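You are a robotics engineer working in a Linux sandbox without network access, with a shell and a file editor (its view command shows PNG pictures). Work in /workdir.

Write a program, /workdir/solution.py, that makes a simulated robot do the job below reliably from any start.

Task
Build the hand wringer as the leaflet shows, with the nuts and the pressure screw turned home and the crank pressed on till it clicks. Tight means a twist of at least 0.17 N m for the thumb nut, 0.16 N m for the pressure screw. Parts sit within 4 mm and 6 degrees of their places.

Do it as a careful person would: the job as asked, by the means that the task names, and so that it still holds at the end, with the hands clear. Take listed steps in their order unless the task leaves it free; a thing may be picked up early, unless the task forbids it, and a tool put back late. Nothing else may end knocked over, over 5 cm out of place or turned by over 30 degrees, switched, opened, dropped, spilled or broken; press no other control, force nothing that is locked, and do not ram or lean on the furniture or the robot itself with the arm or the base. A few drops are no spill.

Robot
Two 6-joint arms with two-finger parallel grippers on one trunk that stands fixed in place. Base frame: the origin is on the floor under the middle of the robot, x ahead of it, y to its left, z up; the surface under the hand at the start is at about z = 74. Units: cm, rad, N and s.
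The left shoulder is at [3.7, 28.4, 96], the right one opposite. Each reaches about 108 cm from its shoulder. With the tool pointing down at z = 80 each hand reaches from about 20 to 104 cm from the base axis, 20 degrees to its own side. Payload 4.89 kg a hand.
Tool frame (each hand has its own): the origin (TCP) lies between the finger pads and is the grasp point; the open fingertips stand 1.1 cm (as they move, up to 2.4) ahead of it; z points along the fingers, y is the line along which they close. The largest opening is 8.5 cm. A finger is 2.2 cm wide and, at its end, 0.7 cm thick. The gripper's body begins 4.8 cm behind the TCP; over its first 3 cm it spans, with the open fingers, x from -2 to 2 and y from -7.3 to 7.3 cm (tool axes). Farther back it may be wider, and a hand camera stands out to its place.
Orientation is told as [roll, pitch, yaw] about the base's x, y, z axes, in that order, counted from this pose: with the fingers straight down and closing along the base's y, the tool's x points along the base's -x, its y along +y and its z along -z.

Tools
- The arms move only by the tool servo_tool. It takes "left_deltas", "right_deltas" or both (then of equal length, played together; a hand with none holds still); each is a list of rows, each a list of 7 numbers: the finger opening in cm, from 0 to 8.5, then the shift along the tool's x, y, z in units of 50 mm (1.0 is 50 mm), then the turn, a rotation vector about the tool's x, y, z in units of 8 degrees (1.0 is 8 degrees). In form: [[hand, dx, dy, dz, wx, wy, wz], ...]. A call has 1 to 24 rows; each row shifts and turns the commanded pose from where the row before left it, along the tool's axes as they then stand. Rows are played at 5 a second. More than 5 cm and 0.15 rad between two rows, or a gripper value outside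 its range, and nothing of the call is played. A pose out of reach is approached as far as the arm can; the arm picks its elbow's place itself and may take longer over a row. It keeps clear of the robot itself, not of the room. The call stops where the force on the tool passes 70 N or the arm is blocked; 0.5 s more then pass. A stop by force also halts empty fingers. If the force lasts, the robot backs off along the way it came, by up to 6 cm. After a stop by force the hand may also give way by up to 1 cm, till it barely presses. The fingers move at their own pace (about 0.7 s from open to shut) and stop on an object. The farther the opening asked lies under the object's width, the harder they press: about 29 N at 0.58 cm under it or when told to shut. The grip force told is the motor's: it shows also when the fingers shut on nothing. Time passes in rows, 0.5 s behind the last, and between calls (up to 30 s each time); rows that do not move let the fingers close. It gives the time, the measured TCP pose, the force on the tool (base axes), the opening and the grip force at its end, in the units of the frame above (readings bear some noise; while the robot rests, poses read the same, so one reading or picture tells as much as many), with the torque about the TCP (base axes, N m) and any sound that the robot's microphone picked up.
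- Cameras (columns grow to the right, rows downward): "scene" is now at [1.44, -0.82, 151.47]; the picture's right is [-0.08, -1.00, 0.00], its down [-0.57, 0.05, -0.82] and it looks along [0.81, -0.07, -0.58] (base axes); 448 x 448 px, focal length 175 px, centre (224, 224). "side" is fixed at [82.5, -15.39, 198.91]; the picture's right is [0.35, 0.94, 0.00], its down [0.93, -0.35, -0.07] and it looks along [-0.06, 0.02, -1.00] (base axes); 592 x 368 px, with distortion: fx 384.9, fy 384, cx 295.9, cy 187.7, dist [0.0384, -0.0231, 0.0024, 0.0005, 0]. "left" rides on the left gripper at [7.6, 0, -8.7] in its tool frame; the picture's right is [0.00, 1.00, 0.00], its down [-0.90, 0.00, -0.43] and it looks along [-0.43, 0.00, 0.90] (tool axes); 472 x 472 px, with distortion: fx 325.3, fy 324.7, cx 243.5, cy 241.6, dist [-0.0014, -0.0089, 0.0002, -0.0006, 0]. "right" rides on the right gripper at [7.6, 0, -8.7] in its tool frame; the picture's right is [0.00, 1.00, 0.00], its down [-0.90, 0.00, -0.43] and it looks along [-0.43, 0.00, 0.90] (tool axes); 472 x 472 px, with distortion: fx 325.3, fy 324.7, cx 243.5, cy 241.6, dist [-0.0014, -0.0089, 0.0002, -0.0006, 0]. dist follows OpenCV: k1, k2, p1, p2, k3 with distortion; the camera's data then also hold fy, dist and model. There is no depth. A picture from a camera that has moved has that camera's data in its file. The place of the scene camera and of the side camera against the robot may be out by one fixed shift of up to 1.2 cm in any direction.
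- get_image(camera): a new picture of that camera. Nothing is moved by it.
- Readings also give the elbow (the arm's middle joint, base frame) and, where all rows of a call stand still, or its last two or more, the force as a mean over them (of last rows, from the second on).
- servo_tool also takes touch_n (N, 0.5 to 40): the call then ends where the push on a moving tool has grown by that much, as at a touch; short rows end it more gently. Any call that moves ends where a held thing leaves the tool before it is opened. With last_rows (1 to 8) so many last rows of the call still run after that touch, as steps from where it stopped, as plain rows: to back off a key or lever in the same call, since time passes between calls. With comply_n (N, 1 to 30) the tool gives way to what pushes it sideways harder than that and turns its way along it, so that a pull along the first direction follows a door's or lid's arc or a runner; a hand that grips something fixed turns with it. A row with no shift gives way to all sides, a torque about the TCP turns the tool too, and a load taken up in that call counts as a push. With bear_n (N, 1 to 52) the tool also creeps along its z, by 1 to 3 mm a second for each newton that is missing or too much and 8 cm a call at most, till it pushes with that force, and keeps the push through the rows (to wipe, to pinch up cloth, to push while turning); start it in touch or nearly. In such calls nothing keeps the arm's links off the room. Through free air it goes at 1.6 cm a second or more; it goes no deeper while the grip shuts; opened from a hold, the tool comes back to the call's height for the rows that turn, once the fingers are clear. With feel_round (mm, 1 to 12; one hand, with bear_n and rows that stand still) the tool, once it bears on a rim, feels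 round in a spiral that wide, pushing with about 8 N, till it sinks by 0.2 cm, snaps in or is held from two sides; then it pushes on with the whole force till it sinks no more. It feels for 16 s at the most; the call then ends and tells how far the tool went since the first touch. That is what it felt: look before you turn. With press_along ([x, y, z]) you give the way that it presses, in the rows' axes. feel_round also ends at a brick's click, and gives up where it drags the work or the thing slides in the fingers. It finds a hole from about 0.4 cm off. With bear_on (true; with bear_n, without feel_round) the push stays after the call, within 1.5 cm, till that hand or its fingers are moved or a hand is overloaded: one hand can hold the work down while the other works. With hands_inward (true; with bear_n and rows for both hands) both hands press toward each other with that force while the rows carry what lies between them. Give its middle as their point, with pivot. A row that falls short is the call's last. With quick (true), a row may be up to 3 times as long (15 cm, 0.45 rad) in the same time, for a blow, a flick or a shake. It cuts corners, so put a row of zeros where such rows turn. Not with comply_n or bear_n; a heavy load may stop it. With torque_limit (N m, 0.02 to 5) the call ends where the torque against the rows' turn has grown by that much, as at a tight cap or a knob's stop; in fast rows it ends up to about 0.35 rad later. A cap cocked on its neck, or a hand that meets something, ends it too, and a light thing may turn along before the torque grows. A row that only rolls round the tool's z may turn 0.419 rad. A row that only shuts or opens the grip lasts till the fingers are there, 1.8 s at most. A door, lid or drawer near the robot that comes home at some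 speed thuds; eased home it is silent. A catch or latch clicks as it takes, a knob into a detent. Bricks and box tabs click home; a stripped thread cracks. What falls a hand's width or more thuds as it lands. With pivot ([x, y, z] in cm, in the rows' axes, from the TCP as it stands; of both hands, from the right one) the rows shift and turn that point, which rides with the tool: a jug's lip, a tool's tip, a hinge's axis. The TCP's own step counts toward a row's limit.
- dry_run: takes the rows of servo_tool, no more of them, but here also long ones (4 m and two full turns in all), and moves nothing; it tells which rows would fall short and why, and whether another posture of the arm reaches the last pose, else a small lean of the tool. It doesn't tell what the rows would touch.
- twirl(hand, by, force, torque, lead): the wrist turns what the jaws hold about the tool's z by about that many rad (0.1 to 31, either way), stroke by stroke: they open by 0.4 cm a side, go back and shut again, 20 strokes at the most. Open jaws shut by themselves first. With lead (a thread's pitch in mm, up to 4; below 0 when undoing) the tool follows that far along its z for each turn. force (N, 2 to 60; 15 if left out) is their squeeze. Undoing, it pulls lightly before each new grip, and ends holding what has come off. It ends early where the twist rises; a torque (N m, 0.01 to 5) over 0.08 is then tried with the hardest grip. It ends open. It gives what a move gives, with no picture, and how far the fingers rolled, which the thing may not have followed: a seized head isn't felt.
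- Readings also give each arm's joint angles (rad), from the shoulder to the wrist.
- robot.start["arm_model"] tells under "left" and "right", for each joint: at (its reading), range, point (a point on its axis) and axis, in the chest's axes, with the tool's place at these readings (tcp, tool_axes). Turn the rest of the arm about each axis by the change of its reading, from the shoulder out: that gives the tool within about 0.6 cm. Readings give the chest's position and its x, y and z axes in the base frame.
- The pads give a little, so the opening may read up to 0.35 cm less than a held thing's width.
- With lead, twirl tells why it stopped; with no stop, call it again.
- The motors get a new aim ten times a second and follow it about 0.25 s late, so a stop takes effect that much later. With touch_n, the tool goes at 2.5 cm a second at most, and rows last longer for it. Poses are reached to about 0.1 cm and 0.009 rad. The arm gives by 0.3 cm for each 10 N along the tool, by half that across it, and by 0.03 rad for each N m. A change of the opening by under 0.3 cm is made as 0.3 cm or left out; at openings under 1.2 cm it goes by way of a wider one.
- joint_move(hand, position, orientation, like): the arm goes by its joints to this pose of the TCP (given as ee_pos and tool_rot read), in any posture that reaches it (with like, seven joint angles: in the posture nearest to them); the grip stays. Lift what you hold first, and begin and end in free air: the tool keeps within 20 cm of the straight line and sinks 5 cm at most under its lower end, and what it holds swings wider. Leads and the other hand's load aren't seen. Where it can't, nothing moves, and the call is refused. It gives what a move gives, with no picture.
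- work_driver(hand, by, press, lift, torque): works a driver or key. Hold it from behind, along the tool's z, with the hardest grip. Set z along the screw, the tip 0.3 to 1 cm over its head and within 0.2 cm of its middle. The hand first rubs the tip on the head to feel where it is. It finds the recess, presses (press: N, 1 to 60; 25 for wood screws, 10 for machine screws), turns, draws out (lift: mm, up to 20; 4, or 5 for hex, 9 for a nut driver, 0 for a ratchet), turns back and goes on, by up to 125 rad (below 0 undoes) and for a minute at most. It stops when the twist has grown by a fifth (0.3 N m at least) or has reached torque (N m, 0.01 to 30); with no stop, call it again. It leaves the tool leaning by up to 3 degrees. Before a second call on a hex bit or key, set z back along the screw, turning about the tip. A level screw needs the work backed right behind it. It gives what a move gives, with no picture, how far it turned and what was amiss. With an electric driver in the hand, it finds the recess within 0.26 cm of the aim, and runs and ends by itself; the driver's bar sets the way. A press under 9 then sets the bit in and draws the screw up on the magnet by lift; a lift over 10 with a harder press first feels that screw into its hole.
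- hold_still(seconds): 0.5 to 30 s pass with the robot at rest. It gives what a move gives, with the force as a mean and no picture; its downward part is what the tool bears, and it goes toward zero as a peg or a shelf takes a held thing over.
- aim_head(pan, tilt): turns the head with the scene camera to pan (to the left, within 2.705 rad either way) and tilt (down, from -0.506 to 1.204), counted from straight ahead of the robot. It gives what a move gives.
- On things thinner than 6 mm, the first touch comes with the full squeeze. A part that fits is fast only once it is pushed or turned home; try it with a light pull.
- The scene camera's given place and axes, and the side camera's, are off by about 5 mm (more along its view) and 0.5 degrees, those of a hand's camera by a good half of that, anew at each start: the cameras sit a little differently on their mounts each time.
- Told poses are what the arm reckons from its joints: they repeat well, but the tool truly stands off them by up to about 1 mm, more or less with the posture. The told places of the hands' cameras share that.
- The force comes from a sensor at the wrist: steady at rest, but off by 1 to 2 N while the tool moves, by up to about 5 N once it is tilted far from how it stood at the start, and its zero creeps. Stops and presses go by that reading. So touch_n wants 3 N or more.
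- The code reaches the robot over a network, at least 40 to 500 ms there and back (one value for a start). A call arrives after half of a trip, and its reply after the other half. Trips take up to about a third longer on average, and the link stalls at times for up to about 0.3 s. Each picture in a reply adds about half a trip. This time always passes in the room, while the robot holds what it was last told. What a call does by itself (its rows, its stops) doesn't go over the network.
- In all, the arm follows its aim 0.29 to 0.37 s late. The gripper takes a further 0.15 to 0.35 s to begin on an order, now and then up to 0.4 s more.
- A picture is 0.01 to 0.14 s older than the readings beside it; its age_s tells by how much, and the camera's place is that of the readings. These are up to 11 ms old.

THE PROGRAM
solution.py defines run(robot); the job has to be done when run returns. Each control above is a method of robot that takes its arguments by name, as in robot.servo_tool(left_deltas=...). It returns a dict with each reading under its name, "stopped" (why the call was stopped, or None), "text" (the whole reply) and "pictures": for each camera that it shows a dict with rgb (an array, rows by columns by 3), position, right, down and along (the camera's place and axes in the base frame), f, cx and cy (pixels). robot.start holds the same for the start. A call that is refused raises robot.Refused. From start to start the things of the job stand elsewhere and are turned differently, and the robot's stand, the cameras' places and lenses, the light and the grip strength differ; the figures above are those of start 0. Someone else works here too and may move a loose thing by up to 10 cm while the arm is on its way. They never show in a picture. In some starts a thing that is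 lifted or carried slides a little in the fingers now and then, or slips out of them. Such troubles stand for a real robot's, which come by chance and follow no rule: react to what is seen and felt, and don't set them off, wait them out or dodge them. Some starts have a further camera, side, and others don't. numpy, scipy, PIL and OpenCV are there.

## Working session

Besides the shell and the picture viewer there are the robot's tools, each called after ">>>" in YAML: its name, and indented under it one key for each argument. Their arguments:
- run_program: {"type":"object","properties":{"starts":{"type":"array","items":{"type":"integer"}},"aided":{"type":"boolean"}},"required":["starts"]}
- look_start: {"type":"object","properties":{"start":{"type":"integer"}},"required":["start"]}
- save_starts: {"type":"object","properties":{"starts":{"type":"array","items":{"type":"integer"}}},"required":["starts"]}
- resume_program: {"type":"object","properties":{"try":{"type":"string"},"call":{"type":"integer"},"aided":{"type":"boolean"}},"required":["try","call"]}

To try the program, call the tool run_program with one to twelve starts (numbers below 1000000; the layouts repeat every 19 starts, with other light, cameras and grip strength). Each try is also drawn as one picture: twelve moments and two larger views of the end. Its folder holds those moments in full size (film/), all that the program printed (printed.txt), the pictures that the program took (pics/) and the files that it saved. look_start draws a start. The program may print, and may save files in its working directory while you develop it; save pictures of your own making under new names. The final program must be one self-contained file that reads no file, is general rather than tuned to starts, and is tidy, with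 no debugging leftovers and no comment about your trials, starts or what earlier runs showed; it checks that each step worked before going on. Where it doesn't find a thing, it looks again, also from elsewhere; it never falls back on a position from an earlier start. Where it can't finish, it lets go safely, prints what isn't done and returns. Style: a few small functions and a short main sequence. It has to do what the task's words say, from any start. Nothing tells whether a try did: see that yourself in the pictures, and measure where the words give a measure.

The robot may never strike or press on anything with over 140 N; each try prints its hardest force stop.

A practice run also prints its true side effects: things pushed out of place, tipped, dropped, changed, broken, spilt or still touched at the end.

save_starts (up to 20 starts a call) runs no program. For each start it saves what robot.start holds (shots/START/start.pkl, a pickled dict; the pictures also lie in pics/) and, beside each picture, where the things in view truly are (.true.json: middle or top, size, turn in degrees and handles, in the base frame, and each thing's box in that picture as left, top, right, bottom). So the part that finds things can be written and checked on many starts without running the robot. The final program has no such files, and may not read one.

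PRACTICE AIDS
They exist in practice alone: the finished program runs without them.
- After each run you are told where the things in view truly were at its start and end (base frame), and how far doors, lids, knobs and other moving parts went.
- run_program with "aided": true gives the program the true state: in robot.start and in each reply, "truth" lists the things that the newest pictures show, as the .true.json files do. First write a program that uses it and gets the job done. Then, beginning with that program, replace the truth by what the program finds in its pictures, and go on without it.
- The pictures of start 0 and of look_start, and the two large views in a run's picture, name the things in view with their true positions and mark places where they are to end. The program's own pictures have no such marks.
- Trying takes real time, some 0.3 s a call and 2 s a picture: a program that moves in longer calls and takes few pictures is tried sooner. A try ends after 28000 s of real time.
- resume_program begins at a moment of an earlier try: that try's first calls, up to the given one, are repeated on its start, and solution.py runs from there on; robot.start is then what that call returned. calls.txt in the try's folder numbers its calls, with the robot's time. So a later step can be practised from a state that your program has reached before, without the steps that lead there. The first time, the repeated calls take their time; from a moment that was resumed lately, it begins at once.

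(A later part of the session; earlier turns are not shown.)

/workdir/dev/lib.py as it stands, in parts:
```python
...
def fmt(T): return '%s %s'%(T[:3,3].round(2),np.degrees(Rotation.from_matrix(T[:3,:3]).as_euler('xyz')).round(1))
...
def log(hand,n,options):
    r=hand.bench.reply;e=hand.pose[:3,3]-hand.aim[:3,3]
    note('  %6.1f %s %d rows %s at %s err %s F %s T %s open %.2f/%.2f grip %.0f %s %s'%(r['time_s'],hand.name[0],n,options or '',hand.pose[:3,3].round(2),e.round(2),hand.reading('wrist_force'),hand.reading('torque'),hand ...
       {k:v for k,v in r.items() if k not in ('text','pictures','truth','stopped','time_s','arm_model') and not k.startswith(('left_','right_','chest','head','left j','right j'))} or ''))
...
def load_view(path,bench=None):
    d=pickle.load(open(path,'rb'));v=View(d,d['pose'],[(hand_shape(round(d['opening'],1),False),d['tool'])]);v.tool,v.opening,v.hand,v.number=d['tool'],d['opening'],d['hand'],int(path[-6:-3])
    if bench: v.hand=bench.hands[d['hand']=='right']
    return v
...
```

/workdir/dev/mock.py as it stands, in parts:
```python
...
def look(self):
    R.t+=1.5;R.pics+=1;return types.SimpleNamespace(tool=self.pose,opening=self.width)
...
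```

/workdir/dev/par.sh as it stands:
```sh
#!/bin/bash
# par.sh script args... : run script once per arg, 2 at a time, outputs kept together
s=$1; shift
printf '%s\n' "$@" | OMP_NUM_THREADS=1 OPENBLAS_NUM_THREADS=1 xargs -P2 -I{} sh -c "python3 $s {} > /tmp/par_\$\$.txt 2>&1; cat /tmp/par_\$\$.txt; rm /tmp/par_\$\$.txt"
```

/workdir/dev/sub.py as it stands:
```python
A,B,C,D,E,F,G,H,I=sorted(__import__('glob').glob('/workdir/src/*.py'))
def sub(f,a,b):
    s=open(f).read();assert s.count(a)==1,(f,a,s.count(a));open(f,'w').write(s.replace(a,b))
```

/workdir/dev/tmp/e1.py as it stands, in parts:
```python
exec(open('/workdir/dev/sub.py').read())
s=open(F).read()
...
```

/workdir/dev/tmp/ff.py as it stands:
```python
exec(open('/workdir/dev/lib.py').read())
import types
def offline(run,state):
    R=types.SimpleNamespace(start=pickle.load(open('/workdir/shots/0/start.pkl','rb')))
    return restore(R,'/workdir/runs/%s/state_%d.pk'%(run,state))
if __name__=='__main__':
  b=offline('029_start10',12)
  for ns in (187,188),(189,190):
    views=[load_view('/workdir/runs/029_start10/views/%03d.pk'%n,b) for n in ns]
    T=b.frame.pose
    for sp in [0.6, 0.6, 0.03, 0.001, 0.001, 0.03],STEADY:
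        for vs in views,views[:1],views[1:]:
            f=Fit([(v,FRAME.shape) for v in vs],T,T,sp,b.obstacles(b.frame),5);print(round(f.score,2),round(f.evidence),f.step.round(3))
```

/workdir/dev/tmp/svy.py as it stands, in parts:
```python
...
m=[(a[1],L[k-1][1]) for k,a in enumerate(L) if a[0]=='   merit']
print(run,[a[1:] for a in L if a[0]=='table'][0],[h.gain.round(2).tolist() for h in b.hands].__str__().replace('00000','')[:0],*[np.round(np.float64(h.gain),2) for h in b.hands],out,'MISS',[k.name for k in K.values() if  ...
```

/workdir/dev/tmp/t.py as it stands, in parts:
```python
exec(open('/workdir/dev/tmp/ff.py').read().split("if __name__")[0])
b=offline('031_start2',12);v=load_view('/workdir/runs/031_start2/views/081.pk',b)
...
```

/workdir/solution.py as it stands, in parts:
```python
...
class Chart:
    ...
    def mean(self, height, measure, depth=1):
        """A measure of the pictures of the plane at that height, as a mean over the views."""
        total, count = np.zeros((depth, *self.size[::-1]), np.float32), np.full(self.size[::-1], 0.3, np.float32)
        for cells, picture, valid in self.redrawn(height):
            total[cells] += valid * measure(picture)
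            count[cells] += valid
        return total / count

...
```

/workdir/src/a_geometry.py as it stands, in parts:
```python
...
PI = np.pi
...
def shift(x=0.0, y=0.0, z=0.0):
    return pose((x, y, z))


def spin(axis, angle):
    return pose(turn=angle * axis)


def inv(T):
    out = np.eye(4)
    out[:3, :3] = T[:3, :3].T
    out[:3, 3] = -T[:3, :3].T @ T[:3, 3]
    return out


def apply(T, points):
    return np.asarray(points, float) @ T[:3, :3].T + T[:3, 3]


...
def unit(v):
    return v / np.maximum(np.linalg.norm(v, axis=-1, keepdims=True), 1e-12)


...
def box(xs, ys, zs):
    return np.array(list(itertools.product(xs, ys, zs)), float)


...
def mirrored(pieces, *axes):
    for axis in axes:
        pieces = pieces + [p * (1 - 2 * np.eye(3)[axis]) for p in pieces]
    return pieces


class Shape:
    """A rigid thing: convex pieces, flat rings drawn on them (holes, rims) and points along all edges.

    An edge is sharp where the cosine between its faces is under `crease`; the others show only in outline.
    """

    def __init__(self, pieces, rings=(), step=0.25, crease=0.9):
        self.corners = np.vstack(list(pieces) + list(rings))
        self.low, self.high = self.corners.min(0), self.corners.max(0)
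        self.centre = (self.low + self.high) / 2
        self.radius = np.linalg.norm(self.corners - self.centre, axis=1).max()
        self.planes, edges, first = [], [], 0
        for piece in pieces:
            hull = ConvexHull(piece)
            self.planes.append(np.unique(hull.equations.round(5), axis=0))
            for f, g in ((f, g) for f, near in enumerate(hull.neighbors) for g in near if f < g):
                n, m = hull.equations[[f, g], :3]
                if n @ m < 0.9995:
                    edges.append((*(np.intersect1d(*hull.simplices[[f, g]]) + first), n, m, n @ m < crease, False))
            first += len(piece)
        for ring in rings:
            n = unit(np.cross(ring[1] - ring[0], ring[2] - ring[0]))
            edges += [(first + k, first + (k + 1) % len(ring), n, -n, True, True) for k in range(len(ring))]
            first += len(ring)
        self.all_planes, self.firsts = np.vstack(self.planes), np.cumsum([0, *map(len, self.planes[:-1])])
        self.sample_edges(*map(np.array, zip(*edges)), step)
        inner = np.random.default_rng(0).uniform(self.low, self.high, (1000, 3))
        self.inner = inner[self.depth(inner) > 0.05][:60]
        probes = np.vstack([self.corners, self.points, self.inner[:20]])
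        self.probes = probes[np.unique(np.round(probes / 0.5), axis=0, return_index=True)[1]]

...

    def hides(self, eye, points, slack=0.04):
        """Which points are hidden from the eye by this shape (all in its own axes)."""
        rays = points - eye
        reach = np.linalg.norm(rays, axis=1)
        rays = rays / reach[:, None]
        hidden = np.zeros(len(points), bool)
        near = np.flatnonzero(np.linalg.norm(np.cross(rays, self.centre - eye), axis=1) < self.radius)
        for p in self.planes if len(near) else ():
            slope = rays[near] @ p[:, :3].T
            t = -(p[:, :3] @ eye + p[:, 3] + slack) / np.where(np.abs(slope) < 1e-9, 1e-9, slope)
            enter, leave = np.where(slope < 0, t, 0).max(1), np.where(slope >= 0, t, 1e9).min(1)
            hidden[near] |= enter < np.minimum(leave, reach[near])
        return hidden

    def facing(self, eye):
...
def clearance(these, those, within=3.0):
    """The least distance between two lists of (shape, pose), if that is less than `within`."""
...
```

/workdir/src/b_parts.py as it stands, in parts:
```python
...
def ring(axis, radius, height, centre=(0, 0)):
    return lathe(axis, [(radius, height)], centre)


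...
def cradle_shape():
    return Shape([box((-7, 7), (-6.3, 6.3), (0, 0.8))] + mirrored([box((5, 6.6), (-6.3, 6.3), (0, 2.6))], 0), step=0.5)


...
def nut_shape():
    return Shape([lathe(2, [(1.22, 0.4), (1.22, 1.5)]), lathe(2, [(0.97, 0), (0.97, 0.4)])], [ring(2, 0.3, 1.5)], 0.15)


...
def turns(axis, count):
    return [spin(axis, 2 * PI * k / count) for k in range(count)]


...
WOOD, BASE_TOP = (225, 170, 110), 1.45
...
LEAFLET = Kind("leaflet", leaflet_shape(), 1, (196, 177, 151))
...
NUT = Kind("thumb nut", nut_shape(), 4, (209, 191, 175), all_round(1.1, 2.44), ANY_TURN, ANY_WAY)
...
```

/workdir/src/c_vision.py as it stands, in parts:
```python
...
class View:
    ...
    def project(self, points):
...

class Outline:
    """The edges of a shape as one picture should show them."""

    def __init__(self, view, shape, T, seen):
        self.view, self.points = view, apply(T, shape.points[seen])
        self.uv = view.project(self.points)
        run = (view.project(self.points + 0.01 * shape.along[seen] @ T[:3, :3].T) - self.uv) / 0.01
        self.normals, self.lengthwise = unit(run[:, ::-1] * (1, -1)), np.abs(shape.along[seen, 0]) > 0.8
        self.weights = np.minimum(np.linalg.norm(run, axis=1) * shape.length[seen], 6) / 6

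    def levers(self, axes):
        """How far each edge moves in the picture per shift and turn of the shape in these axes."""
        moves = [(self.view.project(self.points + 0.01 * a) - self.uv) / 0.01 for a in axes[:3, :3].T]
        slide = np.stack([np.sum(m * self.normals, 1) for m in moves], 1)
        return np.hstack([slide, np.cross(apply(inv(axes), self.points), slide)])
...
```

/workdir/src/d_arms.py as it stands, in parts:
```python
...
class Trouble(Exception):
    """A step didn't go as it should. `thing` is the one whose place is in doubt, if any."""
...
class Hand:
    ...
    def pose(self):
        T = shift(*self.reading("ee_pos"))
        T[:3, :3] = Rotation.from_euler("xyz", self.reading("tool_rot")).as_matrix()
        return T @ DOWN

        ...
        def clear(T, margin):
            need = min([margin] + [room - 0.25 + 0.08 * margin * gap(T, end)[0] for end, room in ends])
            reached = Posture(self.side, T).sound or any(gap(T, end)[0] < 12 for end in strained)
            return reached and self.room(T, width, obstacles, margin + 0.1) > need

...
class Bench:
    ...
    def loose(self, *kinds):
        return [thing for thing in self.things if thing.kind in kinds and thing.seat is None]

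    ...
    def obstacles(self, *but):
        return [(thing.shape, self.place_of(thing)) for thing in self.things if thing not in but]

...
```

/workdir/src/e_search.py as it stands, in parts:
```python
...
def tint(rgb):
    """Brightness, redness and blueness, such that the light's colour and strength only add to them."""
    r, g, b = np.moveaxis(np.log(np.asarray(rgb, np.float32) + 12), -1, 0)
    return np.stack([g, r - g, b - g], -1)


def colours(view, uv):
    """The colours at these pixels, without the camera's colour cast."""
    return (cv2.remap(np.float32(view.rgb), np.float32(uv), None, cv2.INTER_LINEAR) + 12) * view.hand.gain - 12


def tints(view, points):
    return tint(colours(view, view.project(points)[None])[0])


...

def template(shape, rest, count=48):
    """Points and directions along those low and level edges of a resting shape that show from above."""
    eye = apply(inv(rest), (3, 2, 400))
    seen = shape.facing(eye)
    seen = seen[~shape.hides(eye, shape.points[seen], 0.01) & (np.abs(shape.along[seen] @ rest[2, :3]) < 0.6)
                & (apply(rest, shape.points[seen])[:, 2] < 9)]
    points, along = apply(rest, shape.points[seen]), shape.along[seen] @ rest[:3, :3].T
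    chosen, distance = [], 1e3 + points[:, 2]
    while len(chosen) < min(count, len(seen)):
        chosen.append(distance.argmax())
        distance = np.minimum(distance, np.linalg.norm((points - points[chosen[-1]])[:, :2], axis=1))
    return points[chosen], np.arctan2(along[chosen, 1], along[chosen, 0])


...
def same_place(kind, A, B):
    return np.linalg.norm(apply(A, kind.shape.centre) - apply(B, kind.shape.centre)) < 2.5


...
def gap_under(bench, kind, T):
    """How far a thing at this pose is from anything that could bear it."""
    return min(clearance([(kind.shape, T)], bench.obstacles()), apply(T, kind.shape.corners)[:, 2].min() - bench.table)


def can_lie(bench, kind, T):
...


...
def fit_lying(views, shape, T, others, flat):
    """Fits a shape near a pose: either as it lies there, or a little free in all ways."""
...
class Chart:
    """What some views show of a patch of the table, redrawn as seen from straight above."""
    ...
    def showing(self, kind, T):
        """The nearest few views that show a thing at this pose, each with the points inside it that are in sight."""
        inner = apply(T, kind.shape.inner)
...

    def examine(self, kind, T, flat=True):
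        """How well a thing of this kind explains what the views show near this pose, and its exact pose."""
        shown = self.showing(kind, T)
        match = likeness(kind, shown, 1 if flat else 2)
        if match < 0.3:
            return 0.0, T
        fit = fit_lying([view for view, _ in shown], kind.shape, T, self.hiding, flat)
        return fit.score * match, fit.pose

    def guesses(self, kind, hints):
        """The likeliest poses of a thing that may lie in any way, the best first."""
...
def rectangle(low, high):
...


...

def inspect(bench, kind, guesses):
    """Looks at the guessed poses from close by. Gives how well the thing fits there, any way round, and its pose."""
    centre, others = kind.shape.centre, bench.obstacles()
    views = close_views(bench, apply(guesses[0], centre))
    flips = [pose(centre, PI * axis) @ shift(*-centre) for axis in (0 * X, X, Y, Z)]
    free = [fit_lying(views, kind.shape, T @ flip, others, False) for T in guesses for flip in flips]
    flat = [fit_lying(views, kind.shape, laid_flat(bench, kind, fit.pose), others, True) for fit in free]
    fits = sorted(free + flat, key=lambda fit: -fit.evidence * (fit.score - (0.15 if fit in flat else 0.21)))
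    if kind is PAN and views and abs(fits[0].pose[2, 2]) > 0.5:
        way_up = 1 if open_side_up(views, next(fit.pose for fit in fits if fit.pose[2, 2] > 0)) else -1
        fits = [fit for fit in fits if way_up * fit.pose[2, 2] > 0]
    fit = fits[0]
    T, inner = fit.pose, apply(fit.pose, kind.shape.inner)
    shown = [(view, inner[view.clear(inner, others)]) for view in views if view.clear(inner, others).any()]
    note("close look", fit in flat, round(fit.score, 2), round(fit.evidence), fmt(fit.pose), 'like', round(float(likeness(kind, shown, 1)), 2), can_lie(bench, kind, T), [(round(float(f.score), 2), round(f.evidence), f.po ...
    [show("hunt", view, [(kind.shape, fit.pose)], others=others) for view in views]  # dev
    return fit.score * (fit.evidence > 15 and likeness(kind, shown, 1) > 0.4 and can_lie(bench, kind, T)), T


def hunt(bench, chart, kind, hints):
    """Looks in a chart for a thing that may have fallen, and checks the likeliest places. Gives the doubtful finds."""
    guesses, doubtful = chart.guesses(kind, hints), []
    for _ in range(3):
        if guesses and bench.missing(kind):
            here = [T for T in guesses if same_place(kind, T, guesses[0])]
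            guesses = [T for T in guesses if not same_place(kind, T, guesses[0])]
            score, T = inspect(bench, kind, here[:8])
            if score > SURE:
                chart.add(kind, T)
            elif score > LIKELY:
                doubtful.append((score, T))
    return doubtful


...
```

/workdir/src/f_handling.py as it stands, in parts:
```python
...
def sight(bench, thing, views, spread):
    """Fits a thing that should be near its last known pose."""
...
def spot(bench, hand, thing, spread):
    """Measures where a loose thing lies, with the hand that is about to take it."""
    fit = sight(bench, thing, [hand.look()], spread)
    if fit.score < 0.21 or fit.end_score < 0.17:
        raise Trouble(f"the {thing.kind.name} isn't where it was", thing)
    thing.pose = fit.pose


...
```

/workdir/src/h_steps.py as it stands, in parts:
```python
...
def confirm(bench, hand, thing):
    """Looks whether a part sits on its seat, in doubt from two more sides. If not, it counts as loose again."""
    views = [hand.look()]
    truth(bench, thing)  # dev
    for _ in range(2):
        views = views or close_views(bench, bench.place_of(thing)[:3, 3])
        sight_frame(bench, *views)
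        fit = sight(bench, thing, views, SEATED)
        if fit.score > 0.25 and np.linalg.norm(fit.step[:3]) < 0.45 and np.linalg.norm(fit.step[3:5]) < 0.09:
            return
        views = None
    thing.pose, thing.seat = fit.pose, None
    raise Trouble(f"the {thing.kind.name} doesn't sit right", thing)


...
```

View /tmp/a.png

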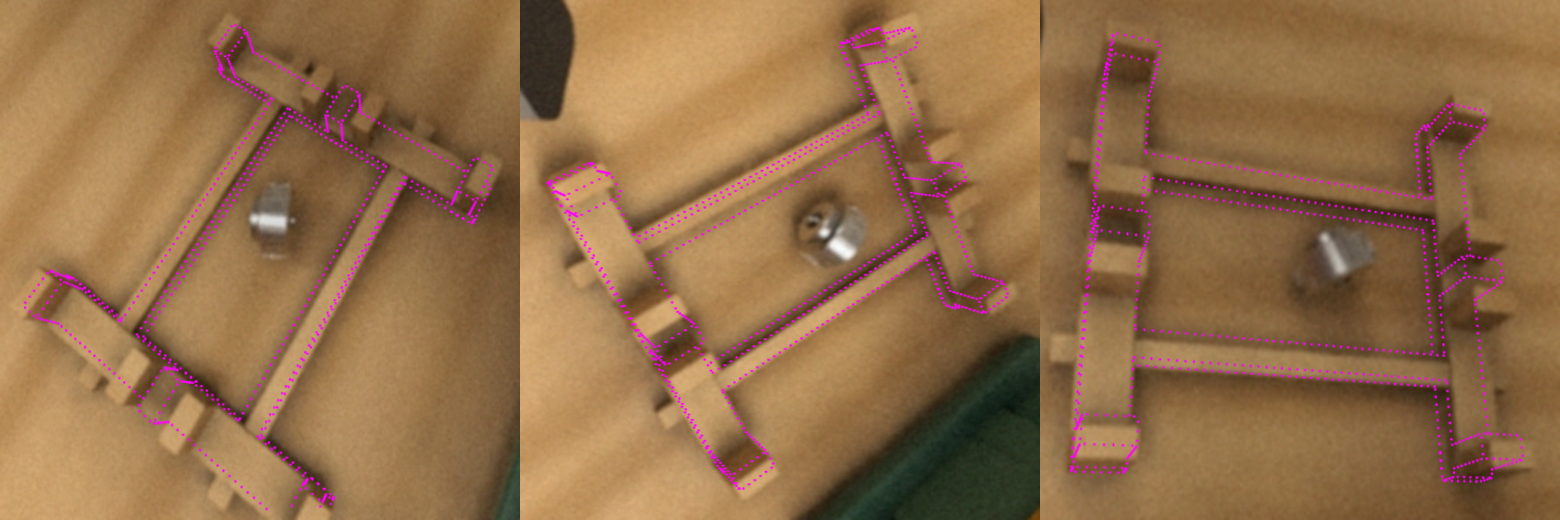

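```bash
cd /workdir; cat > /tmp/e5.py <<'E'
exec(open('/workdir/dev/sub.py').read())
sub(B,'''    return Shape([box((-7, 7), (-6.3, 6.3), (0, 0.8))] + mirrored([box((5, 6.6), (-6.3, 6.3), (0, 2.6))], 0), step=0.5)
''','''    saddle = [box((5.0, 6.6), ys, (0, top)) for ys, top in (((0, 6.3), 0.77), ((0, 1.4), 2.7), ((5.2, 6.3), 2.7))]
    return Shape(mirrored(mirrored(saddle, 0) + [box((-7.2, 7.2), (2.35, 3.15), (0, 0.7))], 1), step=0.5)
''')
sub(B,'''[ring(2, 0.3, 1.5)], 0.15)''','''[ring(2, 0.3, 1.5)], 0.15,
                 shiny=True)''')
sub(A,'''step=0.25, crease=0.9):
        self.corners = np.vstack(list(pieces) + list(rings))''','''step=0.25, crease=0.9, shiny=False):
        self.corners, self.shiny = np.vstack(list(pieces) + list(rings)), shiny''')
sub(A,'''the others show only in outline.
''','''the others show only in outline.
    On a `shiny` thing the faces that mirror the table hardly stand out from it.
''')
sub(C,'''* shape.length[seen], 6) / 6
''','''* shape.length[seen], 6) / 6
        if shape.shiny:
            rays, faces = unit(self.points - view.pose[:3, 3]), shape.faces[:, seen] @ T[:3, :3].T
            slant = np.sum(faces * rays, axis=2)
            self.weights *= np.where(np.any((slant < 0) & (rays[:, 2] > 2 * slant * faces[..., 2]), axis=0), 1, DULL)
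''')
sub(C,'''class Outline:''','''DULL = 0.3


class Outline:''')
sub(E,'''    return min(clearance([(kind.shape, T)], bench.obstacles()), apply(T, kind.shape.corners)[:, 2].min() - bench.table)''','''    bearers = bench.obstacles(*bench.loose(LEAFLET))
    return min(clearance([(kind.shape, T)], bearers), apply(T, kind.shape.corners)[:, 2].min() - bench.table)''')
E
python3 /tmp/e5.py; cat > dev/tmp/nut.py <<'E'
exec(open('/workdir/dev/tmp/ff.py').read().split("if __name__")[0])
b=offline('032_start26',18);b.things=[t for t in b.things if t not in b.loose(NUT)]
lv=lambda n:load_view('/workdir/runs/032_start26/views/%03d.pk'%n,b)
def note(*a): print(*[str(x).replace('np.float64','')[:420] for x in a])
show=lambda *a,**k:None
DULL=float(sys.argv[1])
V=[lv(n) for n in range(137,141)];m=np.array([66,26.])
ch=Chart(b,V,cv2.intersectConvexConvex(rectangle(m-25,m+25),b.rim)[1][:,0]);G=ch.guesses(NUT,[])
here=[T for T in G if same_place(NUT,T,shift(66.25,26.66,74.5))]
print(len(here),[fmt(T) for T in here[:8]])
for ns in (141,142),(171,172),(251,252):
    close_views=lambda *a:[lv(n) for n in ns]
    t=time.time();print(inspect(b,NUT,here[:8])[0],time.time()-t)
    T=pose((66.25,26.66,75.22),np.radians(25)*Z)@spin(X,PI/2)
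    for vs in [lv(n) for n in ns],[lv(n) for n in ns]+V:
        f=fit_lying(vs,NUT.shape,T,b.obstacles(),True);print('   true',round(f.score,2),round(f.evidence),fmt(f.pose))
E
dev/par.sh dev/tmp/nut.py 0.3 0.05; tail -7 /tmp/svy.txt | cut -c1-200
```

```text
guesses thumb nut [((0.26), '[60.96 30.49 75.13] [ 81.4 -32.8 -88. ]'), ((0.25), '[60.73 23.13 75.19] [ 81.8 -33.1 -87.3]'), ((0.24), '[67.18 26.03 75.76] [151.4  33.5 -21.1]'), ((0.21), '[60.88 16.86 76.05] [ 156.3   43.2 -123.2]'), ((0.15), '[71.11 20.65 76.52] [ 91.1 -33.3  -2.5]')]
6 ['[67.18 26.03 75.76] [151.4  33.5 -21.1]', '[66.77 25.04 74.73] [-20.4 -41.8 -45.7]', '[67.23 25.92 75.72] [-168.5  -40.2  178.6]', '[67.19 26.   75.72] [138.7  -0.8 -67.2]', '[67.13 26.11 75.76] [-145.6   29.1   89.6]', '[67.19 26.01 75.72] [166.3  38.3  -3.6]']
close look True 0.2 44 [66.64 25.81 74.  ] [  0.   -0.  -10.2] like 0.44 True [(0.27, 32, [0.6, -0.4, -0.7]), (0.26, 34, [-0.0, -0.7, -0.7]), (0.26, 32, [0.4, 0.5, -0.7]), (0.27, 33, [-0.6, 0.2, -0.7])]
0.19866123591283438 1.6054303646087646
   true 0.31 36 [66.25 26.67 75.22] [90.  -0.  26.1]
   true 0.28 74 [66.24 26.65 75.23] [90.  -0.  25.1]
close look True 0.21 44 [66.61 25.78 74.  ] [  0.    0.  -10.1] like 0.44 True [(0.29, 34, [-0.6, 0.4, -0.7]), (0.26, 37, [-0.7, 0.1, 0.7]), (0.28, 35, [0.0, 0.7, -0.7]), (0.28, 34, [-0.0, -0.7, -0.7]), (0.29, 34, [0.7, -0.2, -0.7])]
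0.21494179866671892 1.6163511276245117
   true 0.35 35 [66.26 26.67 75.23] [90.  -0.  24.4]
   true 0.31 74 [66.25 26.65 75.24] [90.  -0.  24.5]
close look False 0.29 37 [67.05 26.1  75.64] [165.2  35.4  -2.5] like 0.64 True [(0.28, 35, [0.0, 0.6, -0.8]), (0.27, 32, [-0.1, -0.7, -0.7]), (0.29, 37, [-0.6, 0.2, -0.8]), (0.28, 40, [0.6, -0.2, -0.8])]
0.28912728119571995 1.5670640468597412
   true 0.26 36 [66.34 26.73 75.21] [90.   0.  22.7]
   true 0.24 74 [66.31 26.69 75.22] [90.   0.  22.4]
guesses thumb nut [((0.32), '[67.2  25.97 75.79] [-172.3  -43.4 -179. ]'), ((0.3), '[60.97 30.37 75.17] [ 82.3 -33.2 -88.4]'), ((0.26), '[60.75 23.13 75.18] [ 84.2 -33.1 -90.5]'), ((0.23), '[59.73 26.53 74.87] [ 64.6  28.9 164.6]'), ((0.21), '[60.81 16.88 76.  ] [ 154.5   45.4 -124.8]'), ((0.19), '[71.41 27.13 76.36] [ 57.9  30.5 167.1]')]
7 ['[67.2  25.97 75.79] [-172.3  -43.4 -179. ]', '[67.21 25.91 75.8 ] [174.   42.5  -2.1]', '[67.16 26.06 75.79] [152.1  35.2 -20.4]', '[67.18 26.03 75.77] [136.9   1.3 -66.5]', '[66.71 25.01 74.76] [-23.5 -41.8 -45.5]', '[67.02 28.62 74.43] [ 51.2  38.8 -28.6]', '[67.11 26.05 75.78] [-140.4   28.    89. ]']
close look True 0.23 26 [66.95 27.18 75.21] [ 90.  -0. 170.] like 0.13 True [(0.28, 22, [-0.5, -0.1, 0.8]), (0.31, 19, [-0.6, 0.1, -0.8]), (0.28, 23, [0.5, 0.2, 0.8]), (0.34, 16, [0.6, -0.2, -0.8]), (0.31, 19, [0.0, -0.6, -0.8]), (0.33, 16, [-0.6, 0.6, 0.5]), (0.3, 22, [0.6, -0.6, 0.4])]
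0.0 1.9788103103637695
   true 0.37 26 [66.21 26.66 75.22] [90.   0.  25.6]
   true 0.33 53 [66.23 26.64 75.23] [90.   0.  25.1]
close look False 0.36 21 [67.   28.55 74.24] [ 56.9  39.3 -26.4] like 0.19 True [(0.33, 17, [-0.6, 0.1, -0.8]), (0.33, 23, [0.6, -0.4, -0.7]), (0.36, 21, [-0.6, 0.6, 0.4]), (0.35, 21, [0.6, -0.6, 0.4]), (0.33, 23, [-0.4, -0.6, -0.7]), (0.34, 23, [0.4, 0.6, -0.7]), (0.25, 26, [0.0, 1.0, -0.0])]
0.0 1.9425230026245117
   true 0.41 25 [66.26 26.67 75.23] [90.   0.  24.3]
   true 0.36 53 [66.25 26.65 75.24] [90.   0.  24.5]
close look True 0.31 27 [66.05 25.58 75.22] [ 90.  -0. 109.] like 0.68 True [(0.32, 28, [0.9, 0.2, 0.3]), (0.33, 28, [-0.9, -0.2, 0.3]), (0.33, 18, [-0.6, 0.1, -0.8]), (0.34, 19, [0.6, -0.1, -0.8]), (0.31, 28, [-0.1, -1.0, 0.3]), (0.31, 28, [0.1, 1.0, 0.3]), (0.36, 24, [0.0, -0.6, -0.8]), (0.3, 21, [-0.6, 0.6, 0.4])]
0.31429050658527746 1.7962143421173096
   true 0.27 26 [66.18 26.72 75.21] [90.  -0.  26.1]
   true 0.27 53 [66.33 26.72 75.22] [90.   0.  22.3]
032_start25 (0.65, '[ 73.8 -19.   74. ] [0.  0.  0.2]')  [1.16 1.17 1.18] [1.12 1.11 1.14] [] MISS [] [(0.33, 'thumb nut'), (0.4, 'drive roller')] cpu 43
032_start27 (0.65, '[ 73.8 -18.8  74. ] [0.  0.  0.2]')  [1.18 1.09 1.08] [0.98 1.   1.06] [] MISS [] [(0.36, 'thumb nut'), (0.37, 'drive roller')] cpu 42
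032_start30 (0.62, '[ 79.  -13.8  74. ] [0.  0.  0.2]')  [1.02 1.02 1.02] [1.09 1.   0.98] [] MISS [] [(0.4, 'pressure screw'), (0.44, 'drive roller')] cpu 31
032_start33 (0.53, '[93.8 -8.8 74. ] [ 0.   0.  -0.1]')  [0.97 0.94 0.98] [0.99 0.97 1.01] [] MISS [] [(0.33, 'drive roller'), (0.34, 'top bearing')] cpu 27
032_start35 (0.61, '[ 84.  -14.2  74. ] [ 0.   0.  -0.1]')  [0.99 1.02 1.04] [1.04 1.07 1.1 ] [] MISS [] [(0.41, 'drive roller'), (0.41, 'middle bearing')] cpu 28
032_start36 (0.59, '[88.8 -4.  74. ] [0.  0.  0.2]')  [1.24 1.15 1.16] [1.23 1.14 1.09] [] MISS [] [(0.37, 'frame'), (0.38, 'bronze bearing')] cpu 29
032_start37 (0.7, '[73.8  1.  74. ] [ 0.   0.  -0.1]')  [1.13 1.13 1.15] [1.1  1.11 1.15] [] MISS [] [(0.42, 'frame'), (0.42, 'thumb nut')] cpu 28
```

```bash
cd /workdir; cat > dev/tmp/nut2.py <<'E'
exec(open('/workdir/dev/tmp/ff.py').read().split("if __name__")[0])
import re
def sheen(shape,T,eye,points):
    origin=apply(inv(T),eye);rays=unit(apply(inv(T),points)-origin)
    nearest,rise=np.full(len(rays),1e9),np.zeros(len(rays))
    for p in shape.planes:
        slope=rays@p[:,:3].T
        t=-(p[:,:3]@origin+p[:,3])/np.where(np.abs(slope)<1e-9,1e-9,slope)
        enter=np.where(slope<0,t,0);face=enter.argmax(1);n=p[face,:3]
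        hit=enter.max(1)<np.minimum(np.where(slope>=0,t,1e9).min(1),nearest)
        nearest[hit]=enter.max(1)[hit];rise[hit]=((rays-2*np.sum(rays*n,1)[:,None]*n)@T[2,:3])[hit]
    return np.clip(rise*K+.2*(nearest<1e9),0,1)
K=2
def match(views,T,sig):
    c=apply(T,NUT.shape.centre);s=np.arange(-24,25)*.15
    grid=c+box(s,s,(0,)).reshape(49,49,3);core=grid[10:-10,10:-10].reshape(-1,3)
    tot=np.mean([cv2.matchTemplate(np.float32(tints(v,grid.reshape(-1,3))@sig).reshape(49,49),cv2.GaussianBlur(np.float32(sheen(NUT.shape,T,v.pose[:3,3],core)).reshape(29,29),(0,0),.8),cv2.TM_CCOEFF_NORMED) for v in views],0)
    i,j=np.unravel_index(tot.argmax(),tot.shape)
    return round(float(tot.max()),2),shift((i-10)*.15,(j-10)*.15)@T
def before(run,line,k=2):
    L=open('/workdir/runs/%s/log.txt'%run).read().splitlines()
    return [int(x.split()[1]) for x in L[:line] if x.startswith('  view')][-k:]
cases=[('032_start26',ns,(66.9,26.1,74)) for ns in ((141,142),(171,172),(251,252),(137,138,139,140))]
cases+=[('031_start0',before('031_start0',176),(64,-62.8,74)),('031_start1',before('031_start1',403),(55.6,2.6,74.2)),('031_start16',before('031_start16',278),(67.9,-25.6,74)),
('031_start7',before('031_start7',410),(61.3,35,74.4)),('032_start19',before('032_start19',791),(63,-39.7,74)),('032_start25',before('032_start25',882),(57.6,-7.5,74)),('031_start17',before('031_start17',600),(55.7,-11.5,75.4)),('032_start26',before('032_start26',887),(88.8,11.5,75.4)),('032_start26',(141,142),(61,30,74))]
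H=types.SimpleNamespace(gain=1)
for run,ns,p in cases:
    V=[load_view('/workdir/runs/%s/views/%03d.pk'%(run,n)) for n in ns]
    for v in V: v.hand=H
    V=[v for v in V if v.clear(np.array([p],float))[0]]
    out=[]
    for sig in (1,0,1),(0,0,1),(0,-1,1),(.3,-.5,1):
        r=[match(V,shift(*p)@t@NUT.rests[1],sig) for t in turns(Z,24)];k=int(np.argmax([x[0] for x in r]))
        out.append('%.2f %.2f side %.2f y%d %s'%(match(V,shift(*p)@NUT.rests[0],sig)[0],match(V,shift(*p)@NUT.rests[2],sig)[0],r[k][0],15*k,r[k][1][:2,3].round(1)))
    print(run[-9:],len(V),' | '.join(out))
E
python3 dev/tmp/nut2.py
```

```text
2_start26 2 0.49 0.45 side 0.70 y15 [66.6 26.7] | 0.77 0.72 side 0.89 y15 [66.4 26.7] | 0.76 0.72 side 0.90 y15 [66.4 26.7] | 0.67 0.63 side 0.85 y15 [66.6 26.7]
2_start26 2 0.48 0.45 side 0.71 y15 [66.6 26.7] | 0.78 0.73 side 0.90 y30 [66.2 26.6] | 0.76 0.73 side 0.91 y30 [66.2 26.6] | 0.67 0.64 side 0.86 y15 [66.6 26.7]
2_start26 2 0.52 0.48 side 0.70 y0 [66.8 26.7] | 0.80 0.77 side 0.88 y150 [66.1 25.2] | 0.79 0.76 side 0.89 y150 [66.2 25.2] | 0.70 0.67 side 0.84 y15 [66.4 26.7]
2_start26 2 0.34 0.33 side 0.61 y15 [66.4 26.7] | 0.74 0.73 side 0.89 y30 [66.1 26.6] | 0.72 0.71 side 0.89 y15 [66.4 26.7] | 0.58 0.58 side 0.82 y30 [66.2 26.6]
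31_start0 2 0.19 0.18 side 0.19 y90 [ 64.8 -61.3] | 0.87 0.90 side 0.72 y90 [ 62.5 -62.8] | 0.85 0.87 side 0.70 y90 [ 62.5 -62.8] | 0.71 0.70 side 0.52 y90 [ 62.5 -62.8]
31_start1 2 0.63 0.63 side 0.42 y45 [54.6  3.1] | 0.91 0.92 side 0.71 y90 [54.2  2.6] | 0.91 0.92 side 0.70 y75 [54.3  2.8] | 0.83 0.84 side 0.61 y75 [54.4  2.8]
1_start16 2 0.59 0.54 side 0.35 y60 [ 67.  -25.2] | 0.94 0.91 side 0.70 y60 [ 67.  -25.1] | 0.94 0.90 side 0.71 y75 [ 66.9 -25.3] | 0.86 0.81 side 0.60 y60 [ 67.  -25.1]
31_start7 2 0.44 0.42 side 0.37 y105 [60.4 35. ] | 0.58 0.60 side 0.50 y105 [60.3 35.1] | 0.17 0.20 side 0.18 y120 [61.  36.1] | 0.28 0.29 side 0.23 y120 [60.7 34.2]
2_start19 2 0.21 0.15 side 0.16 y90 [ 63.8 -41.2] | 0.92 0.90 side 0.73 y75 [ 61.8 -39.5] | 0.92 0.89 side 0.73 y75 [ 61.8 -39.5] | 0.77 0.72 side 0.56 y75 [ 61.8 -39.5]
2_start25 2 0.48 0.49 side 0.35 y180 [57.3 -8.7] | 0.84 0.90 side 0.69 y90 [56.1 -7.5] | 0.83 0.89 side 0.67 y90 [56.1 -7.5] | 0.76 0.80 side 0.57 y90 [56.1 -7.6]
1_start17 2 0.48 0.43 side 0.43 y75 [ 55.9 -10.4] | 0.50 0.44 side 0.45 y105 [ 56.  -11.1] | 0.50 0.44 side 0.46 y105 [ 56.  -11.1] | 0.50 0.44 side 0.45 y90 [ 55.8 -10.6]
2_start26 2 0.44 0.46 side 0.51 y270 [88.5 10. ] | 0.49 0.49 side 0.53 y270 [88.4 10. ] | 0.48 0.48 side 0.53 y270 [88.4 10. ] | 0.48 0.48 side 0.53 y270 [88.4 10. ]
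2_start26 2 0.17 0.22 side 0.24 y255 [60.2 29.2] | 0.16 0.20 side 0.15 y240 [60.1 28.9] | 0.22 0.27 side 0.22 y240 [60.1 28.9] | 0.19 0.24 side 0.24 y255 [60.2 29.1]
```

```bash
cd /workdir; cat > /tmp/e6.py <<'E'
exec(open('/workdir/dev/sub.py').read())
sub(A,'''        for p in self.planes if len(near) else ():
            slope = rays[near] @ p[:, :3].T
            t = -(p[:, :3] @ eye + p[:, 3] + slack) / np.where(np.abs(slope) < 1e-9, 1e-9, slope)
            enter, leave = np.where(slope < 0, t, 0).max(1), np.where(slope >= 0, t, 1e9).min(1)
            hidden[near] |= enter < np.minimum(leave, reach[near])
        return hidden
''','''        if len(near):
            hidden[near] = self.hit(eye, rays[near], slack)[0] < reach[near]
        return hidden
''')
sub(A,'''    def hides(self''','''    def hit(self, eye, rays, slack=0.0):
        """How far rays from the eye go till they meet the shape, and the normals of the faces that they meet."""
        lengths, normals = np.full(len(rays), np.inf), np.zeros_like(rays)
        for p in self.planes:
            slope = rays @ p[:, :3].T
            t = -(p[:, :3] @ eye + p[:, 3] + slack) / np.where(np.abs(slope) < 1e-9, 1e-9, slope)
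            entries, leave = np.where(slope < 0, t, 0), np.where(slope >= 0, t, 1e9).min(1)
            first = entries.max(1) < np.minimum(leave, lengths)
            lengths[first], normals[first] = entries[first].max(1), p[entries[first].argmax(1), :3]
        return lengths, normals

    def hides(self''')
sub(E,'''def template(''','''def gleam(views, shape, T):
    """How well the grey of the ceiling shows where a shiny thing near T would mirror it (up to 1), and the best pose."""
    steps, total = 0.15 * np.arange(-24, 25), np.zeros((21, 21))
    grid = (apply(T, shape.centre) + box(steps, steps, (0,))).reshape(49, 49, 3)
    for view in views:
        eye = apply(inv(T), view.pose[:3, 3])
        rays = unit(apply(inv(T), grid[10:-10, 10:-10].reshape(-1, 3)) - eye)
        lengths, normals = shape.hit(eye, rays)
        rise = (rays - 2 * np.sum(rays * normals, 1, keepdims=True) * normals) @ T[2, :3]
        grey = cv2.GaussianBlur(np.float32(np.clip(2 * rise + 0.2, 0, 1) * (lengths < np.inf)).reshape(29, 29), (0, 0), 0.8)
        total += cv2.matchTemplate(tint(colours(view, view.project(grid)))[..., 2], grey, cv2.TM_CCOEFF_NORMED) / len(views)
    return total.max(), shift(*0.15 * (np.array(np.unravel_index(total.argmax(), total.shape)) - 10)) @ T


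def template(''')
sub(E,'''        fit = fit_lying([view for view, _ in shown], kind.shape, T, self.hiding, flat)
        return fit.score * match, fit.pose
''','''        views = [view for view, _ in shown]
        fit = fit_lying(views, kind.shape, T, self.hiding, flat)
        shine = gleam(views, kind.shape, fit.pose)[0] if kind.shape.shiny and not flat else 0.0
        return fit.score * match + max(0, shine - 0.55), fit.pose
''')
sub(E,'''def inspect(bench, kind, guesses):''','''def rolled_over(bench, kind, views, T):
    """How well a shiny round thing on its side explains the views near a pose, and its pose then."""
    place = apply(T, kind.shape.centre)[:2]
    poses = [shift(*place, bench.table + height) @ turn @ kind.rests[1] for height in (0, BASE_TOP) for turn in turns(Z, 24)]
    found = sorted((gleam(views, kind.shape, P) for P in poses), key=lambda found: -found[0])
    return next(((shine, P) for shine, P in found if can_lie(bench, kind, P)), (0.0, T))


def inspect(bench, chart, kind, guesses):''')
sub(E,'''    return fit.score * (fit.evidence''','''    if kind.shape.shiny:
        views += [view for view, _ in chart.showing(kind, T)]
        shine, P = rolled_over(bench, kind, views, T)
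        note("gleam", round(shine, 2), fmt(P), round(gleam(views, kind.shape, T)[0], 2))  # dev
        if shine > max(0.7, gleam(views, kind.shape, T)[0]):
            return shine - 0.45, P
    return fit.score * (fit.evidence''')
sub(E,"inspect(bench, kind, here[:8])","inspect(bench, chart, kind, here[:8])")
sub(F,'''    fit = sight(bench, thing, [hand.look()], spread)
    if fit.score < 0.21 or fit.end_score < 0.17:
        raise Trouble(f"the {thing.kind.name} isn't where it was", thing)
    thing.pose = fit.pose
''','''    views = [hand.look()]
    fit = sight(bench, thing, views, spread)
    seen, T = fit.score > 0.21 and fit.end_score > 0.17, fit.pose
    if thing.shape.shiny and abs(T[2, 2]) < 0.2:
        shine, P = gleam(views, thing.shape, thing.pose)
        note("gleam", round(shine, 2), fmt(P))  # dev
        seen, T = (True, P) if shine > 0.7 else (seen, T)
    if not seen:
        raise Trouble(f"the {thing.kind.name} isn't where it was", thing)
    thing.pose = T
''')
E
python3 /tmp/e6.py; sed -i 's/inspect(b,NUT,here\[:8\])/inspect(b,ch,NUT,here[:8])/' dev/tmp/nut.py; python3 dev/tmp/nut.py 0.3 | cut -c1-330; ls dev dev/exp* 2>/dev/null; grep -l "TEST" dev/*.py dev/tmp/*.py
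```

```text
guesses thumb nut [((0.44), '[66.11 25.78 74.6 ] [ 25.3 -26.5 127.6]'), ((0.26), '[60.96 30.49 75.13] [ 81.4 -32.8 -88. ]'), ((0.25), '[60.73 23.13 75.19] [ 81.8 -33.1 -87.3]'), ((0.21), '[60.88 16.86 76.05] [ 156.3   43.2 -123.2]'), ((0.15), '[71.11 20.65 76.52] [ 91.1 -33.3  -2.5]')]
8 ['[66.11 25.78 74.6 ] [ 25.3 -26.5 127.6]', '[67.19 26.01 75.72] [166.3  38.3  -3.6]', '[67.06 26.09 75.71] [134.1 -27.8 -73.8]', '[67.23 25.92 75.72] [-168.5  -40.2  178.6]', '[67.18 26.03 75.76] [151.4  33.5 -21.1]', '[67.19 26.   75.72] [138.7  -0.8 -67.2]', '[67.13 26.11 75.76] [-145.6   29.1   89.6]', '[66.77 25.04 74.73]
close look True 0.24 37 [66.11 25.47 75.22] [ 90.   -0.  111.4] like 0.64 True [(0.27, 30, [0.3, 0.5, 0.8]), (0.25, 34, [-0.3, -0.5, 0.8]), (0.27, 33, [-0.6, 0.2, -0.7]), (0.29, 36, [0.4, 0.8, -0.5]), (0.27, 32, [0.6, -0.4, -0.7])]
gleam 0.89 [66.13 26.69 75.22] [90.  0. 30.] 0.79
0.4386885493993759 2.5095438957214355
   true 0.31 36 [66.25 26.67 75.22] [90.  -0.  26.1]
   true 0.28 74 [66.24 26.65 75.23] [90.  -0.  25.1]
close look True 0.26 37 [66.1  25.51 75.23] [ 90.    0.  110.8] like 0.65 True [(0.26, 28, [-0.3, -0.5, 0.8]), (0.29, 34, [0.7, -0.2, -0.7]), (0.3, 36, [0.4, 0.8, -0.5]), (0.29, 34, [-0.6, 0.4, -0.7]), (0.28, 34, [-0.0, -0.7, -0.7]), (0.26, 37, [-0.7, 0.1, 0.7]), (0.26, 37, [-0.0, 1.0, -0.0])]
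gleam 0.89 [66.12 26.57 75.22] [90.  0. 30.] 0.8
0.43636572659015654 2.6175498962402344
   true 0.35 35 [66.26 26.67 75.23] [90.  -0.  24.4]
   true 0.31 74 [66.25 26.65 75.24] [90.  -0.  24.5]
close look True 0.27 37 [66.06 25.56 75.22] [ 90.   -0.  110.9] like 0.68 True [(0.29, 37, [-0.6, 0.2, -0.8]), (0.28, 40, [0.6, -0.2, -0.8]), (0.28, 37, [0.5, -0.8, 0.3]), (0.27, 37, [-0.4, 0.8, 0.3]), (0.27, 35, [-0.4, -0.7, -0.6]), (0.28, 35, [0.0, 0.6, -0.8]), (0.27, 37, [0.0, 1.0, 0.0])]
gleam 0.88 [66.09 26.62 75.22] [90.  0. 30.] 0.81
0.42837176024913787 2.7880799770355225
   true 0.26 36 [66.34 26.73 75.21] [90.   0.  22.7]
   true 0.24 74 [66.31 26.69 75.22] [90.   0.  22.4]
dev:
__pycache__
bot.py
build.py
cam.py
chk.py
exp
geom_models.py
geomfit.py
lg.sh
lib.py
mock.py
mont.py
par.sh
rect.py
sub.py
t1.py
t2.py
t3.py
t4.py
t5.py
t6.py
t7.py
t8.py
tmp

dev/exp:
common.py
drop.py
dry.py
probe_hand.py
wheel.py
```

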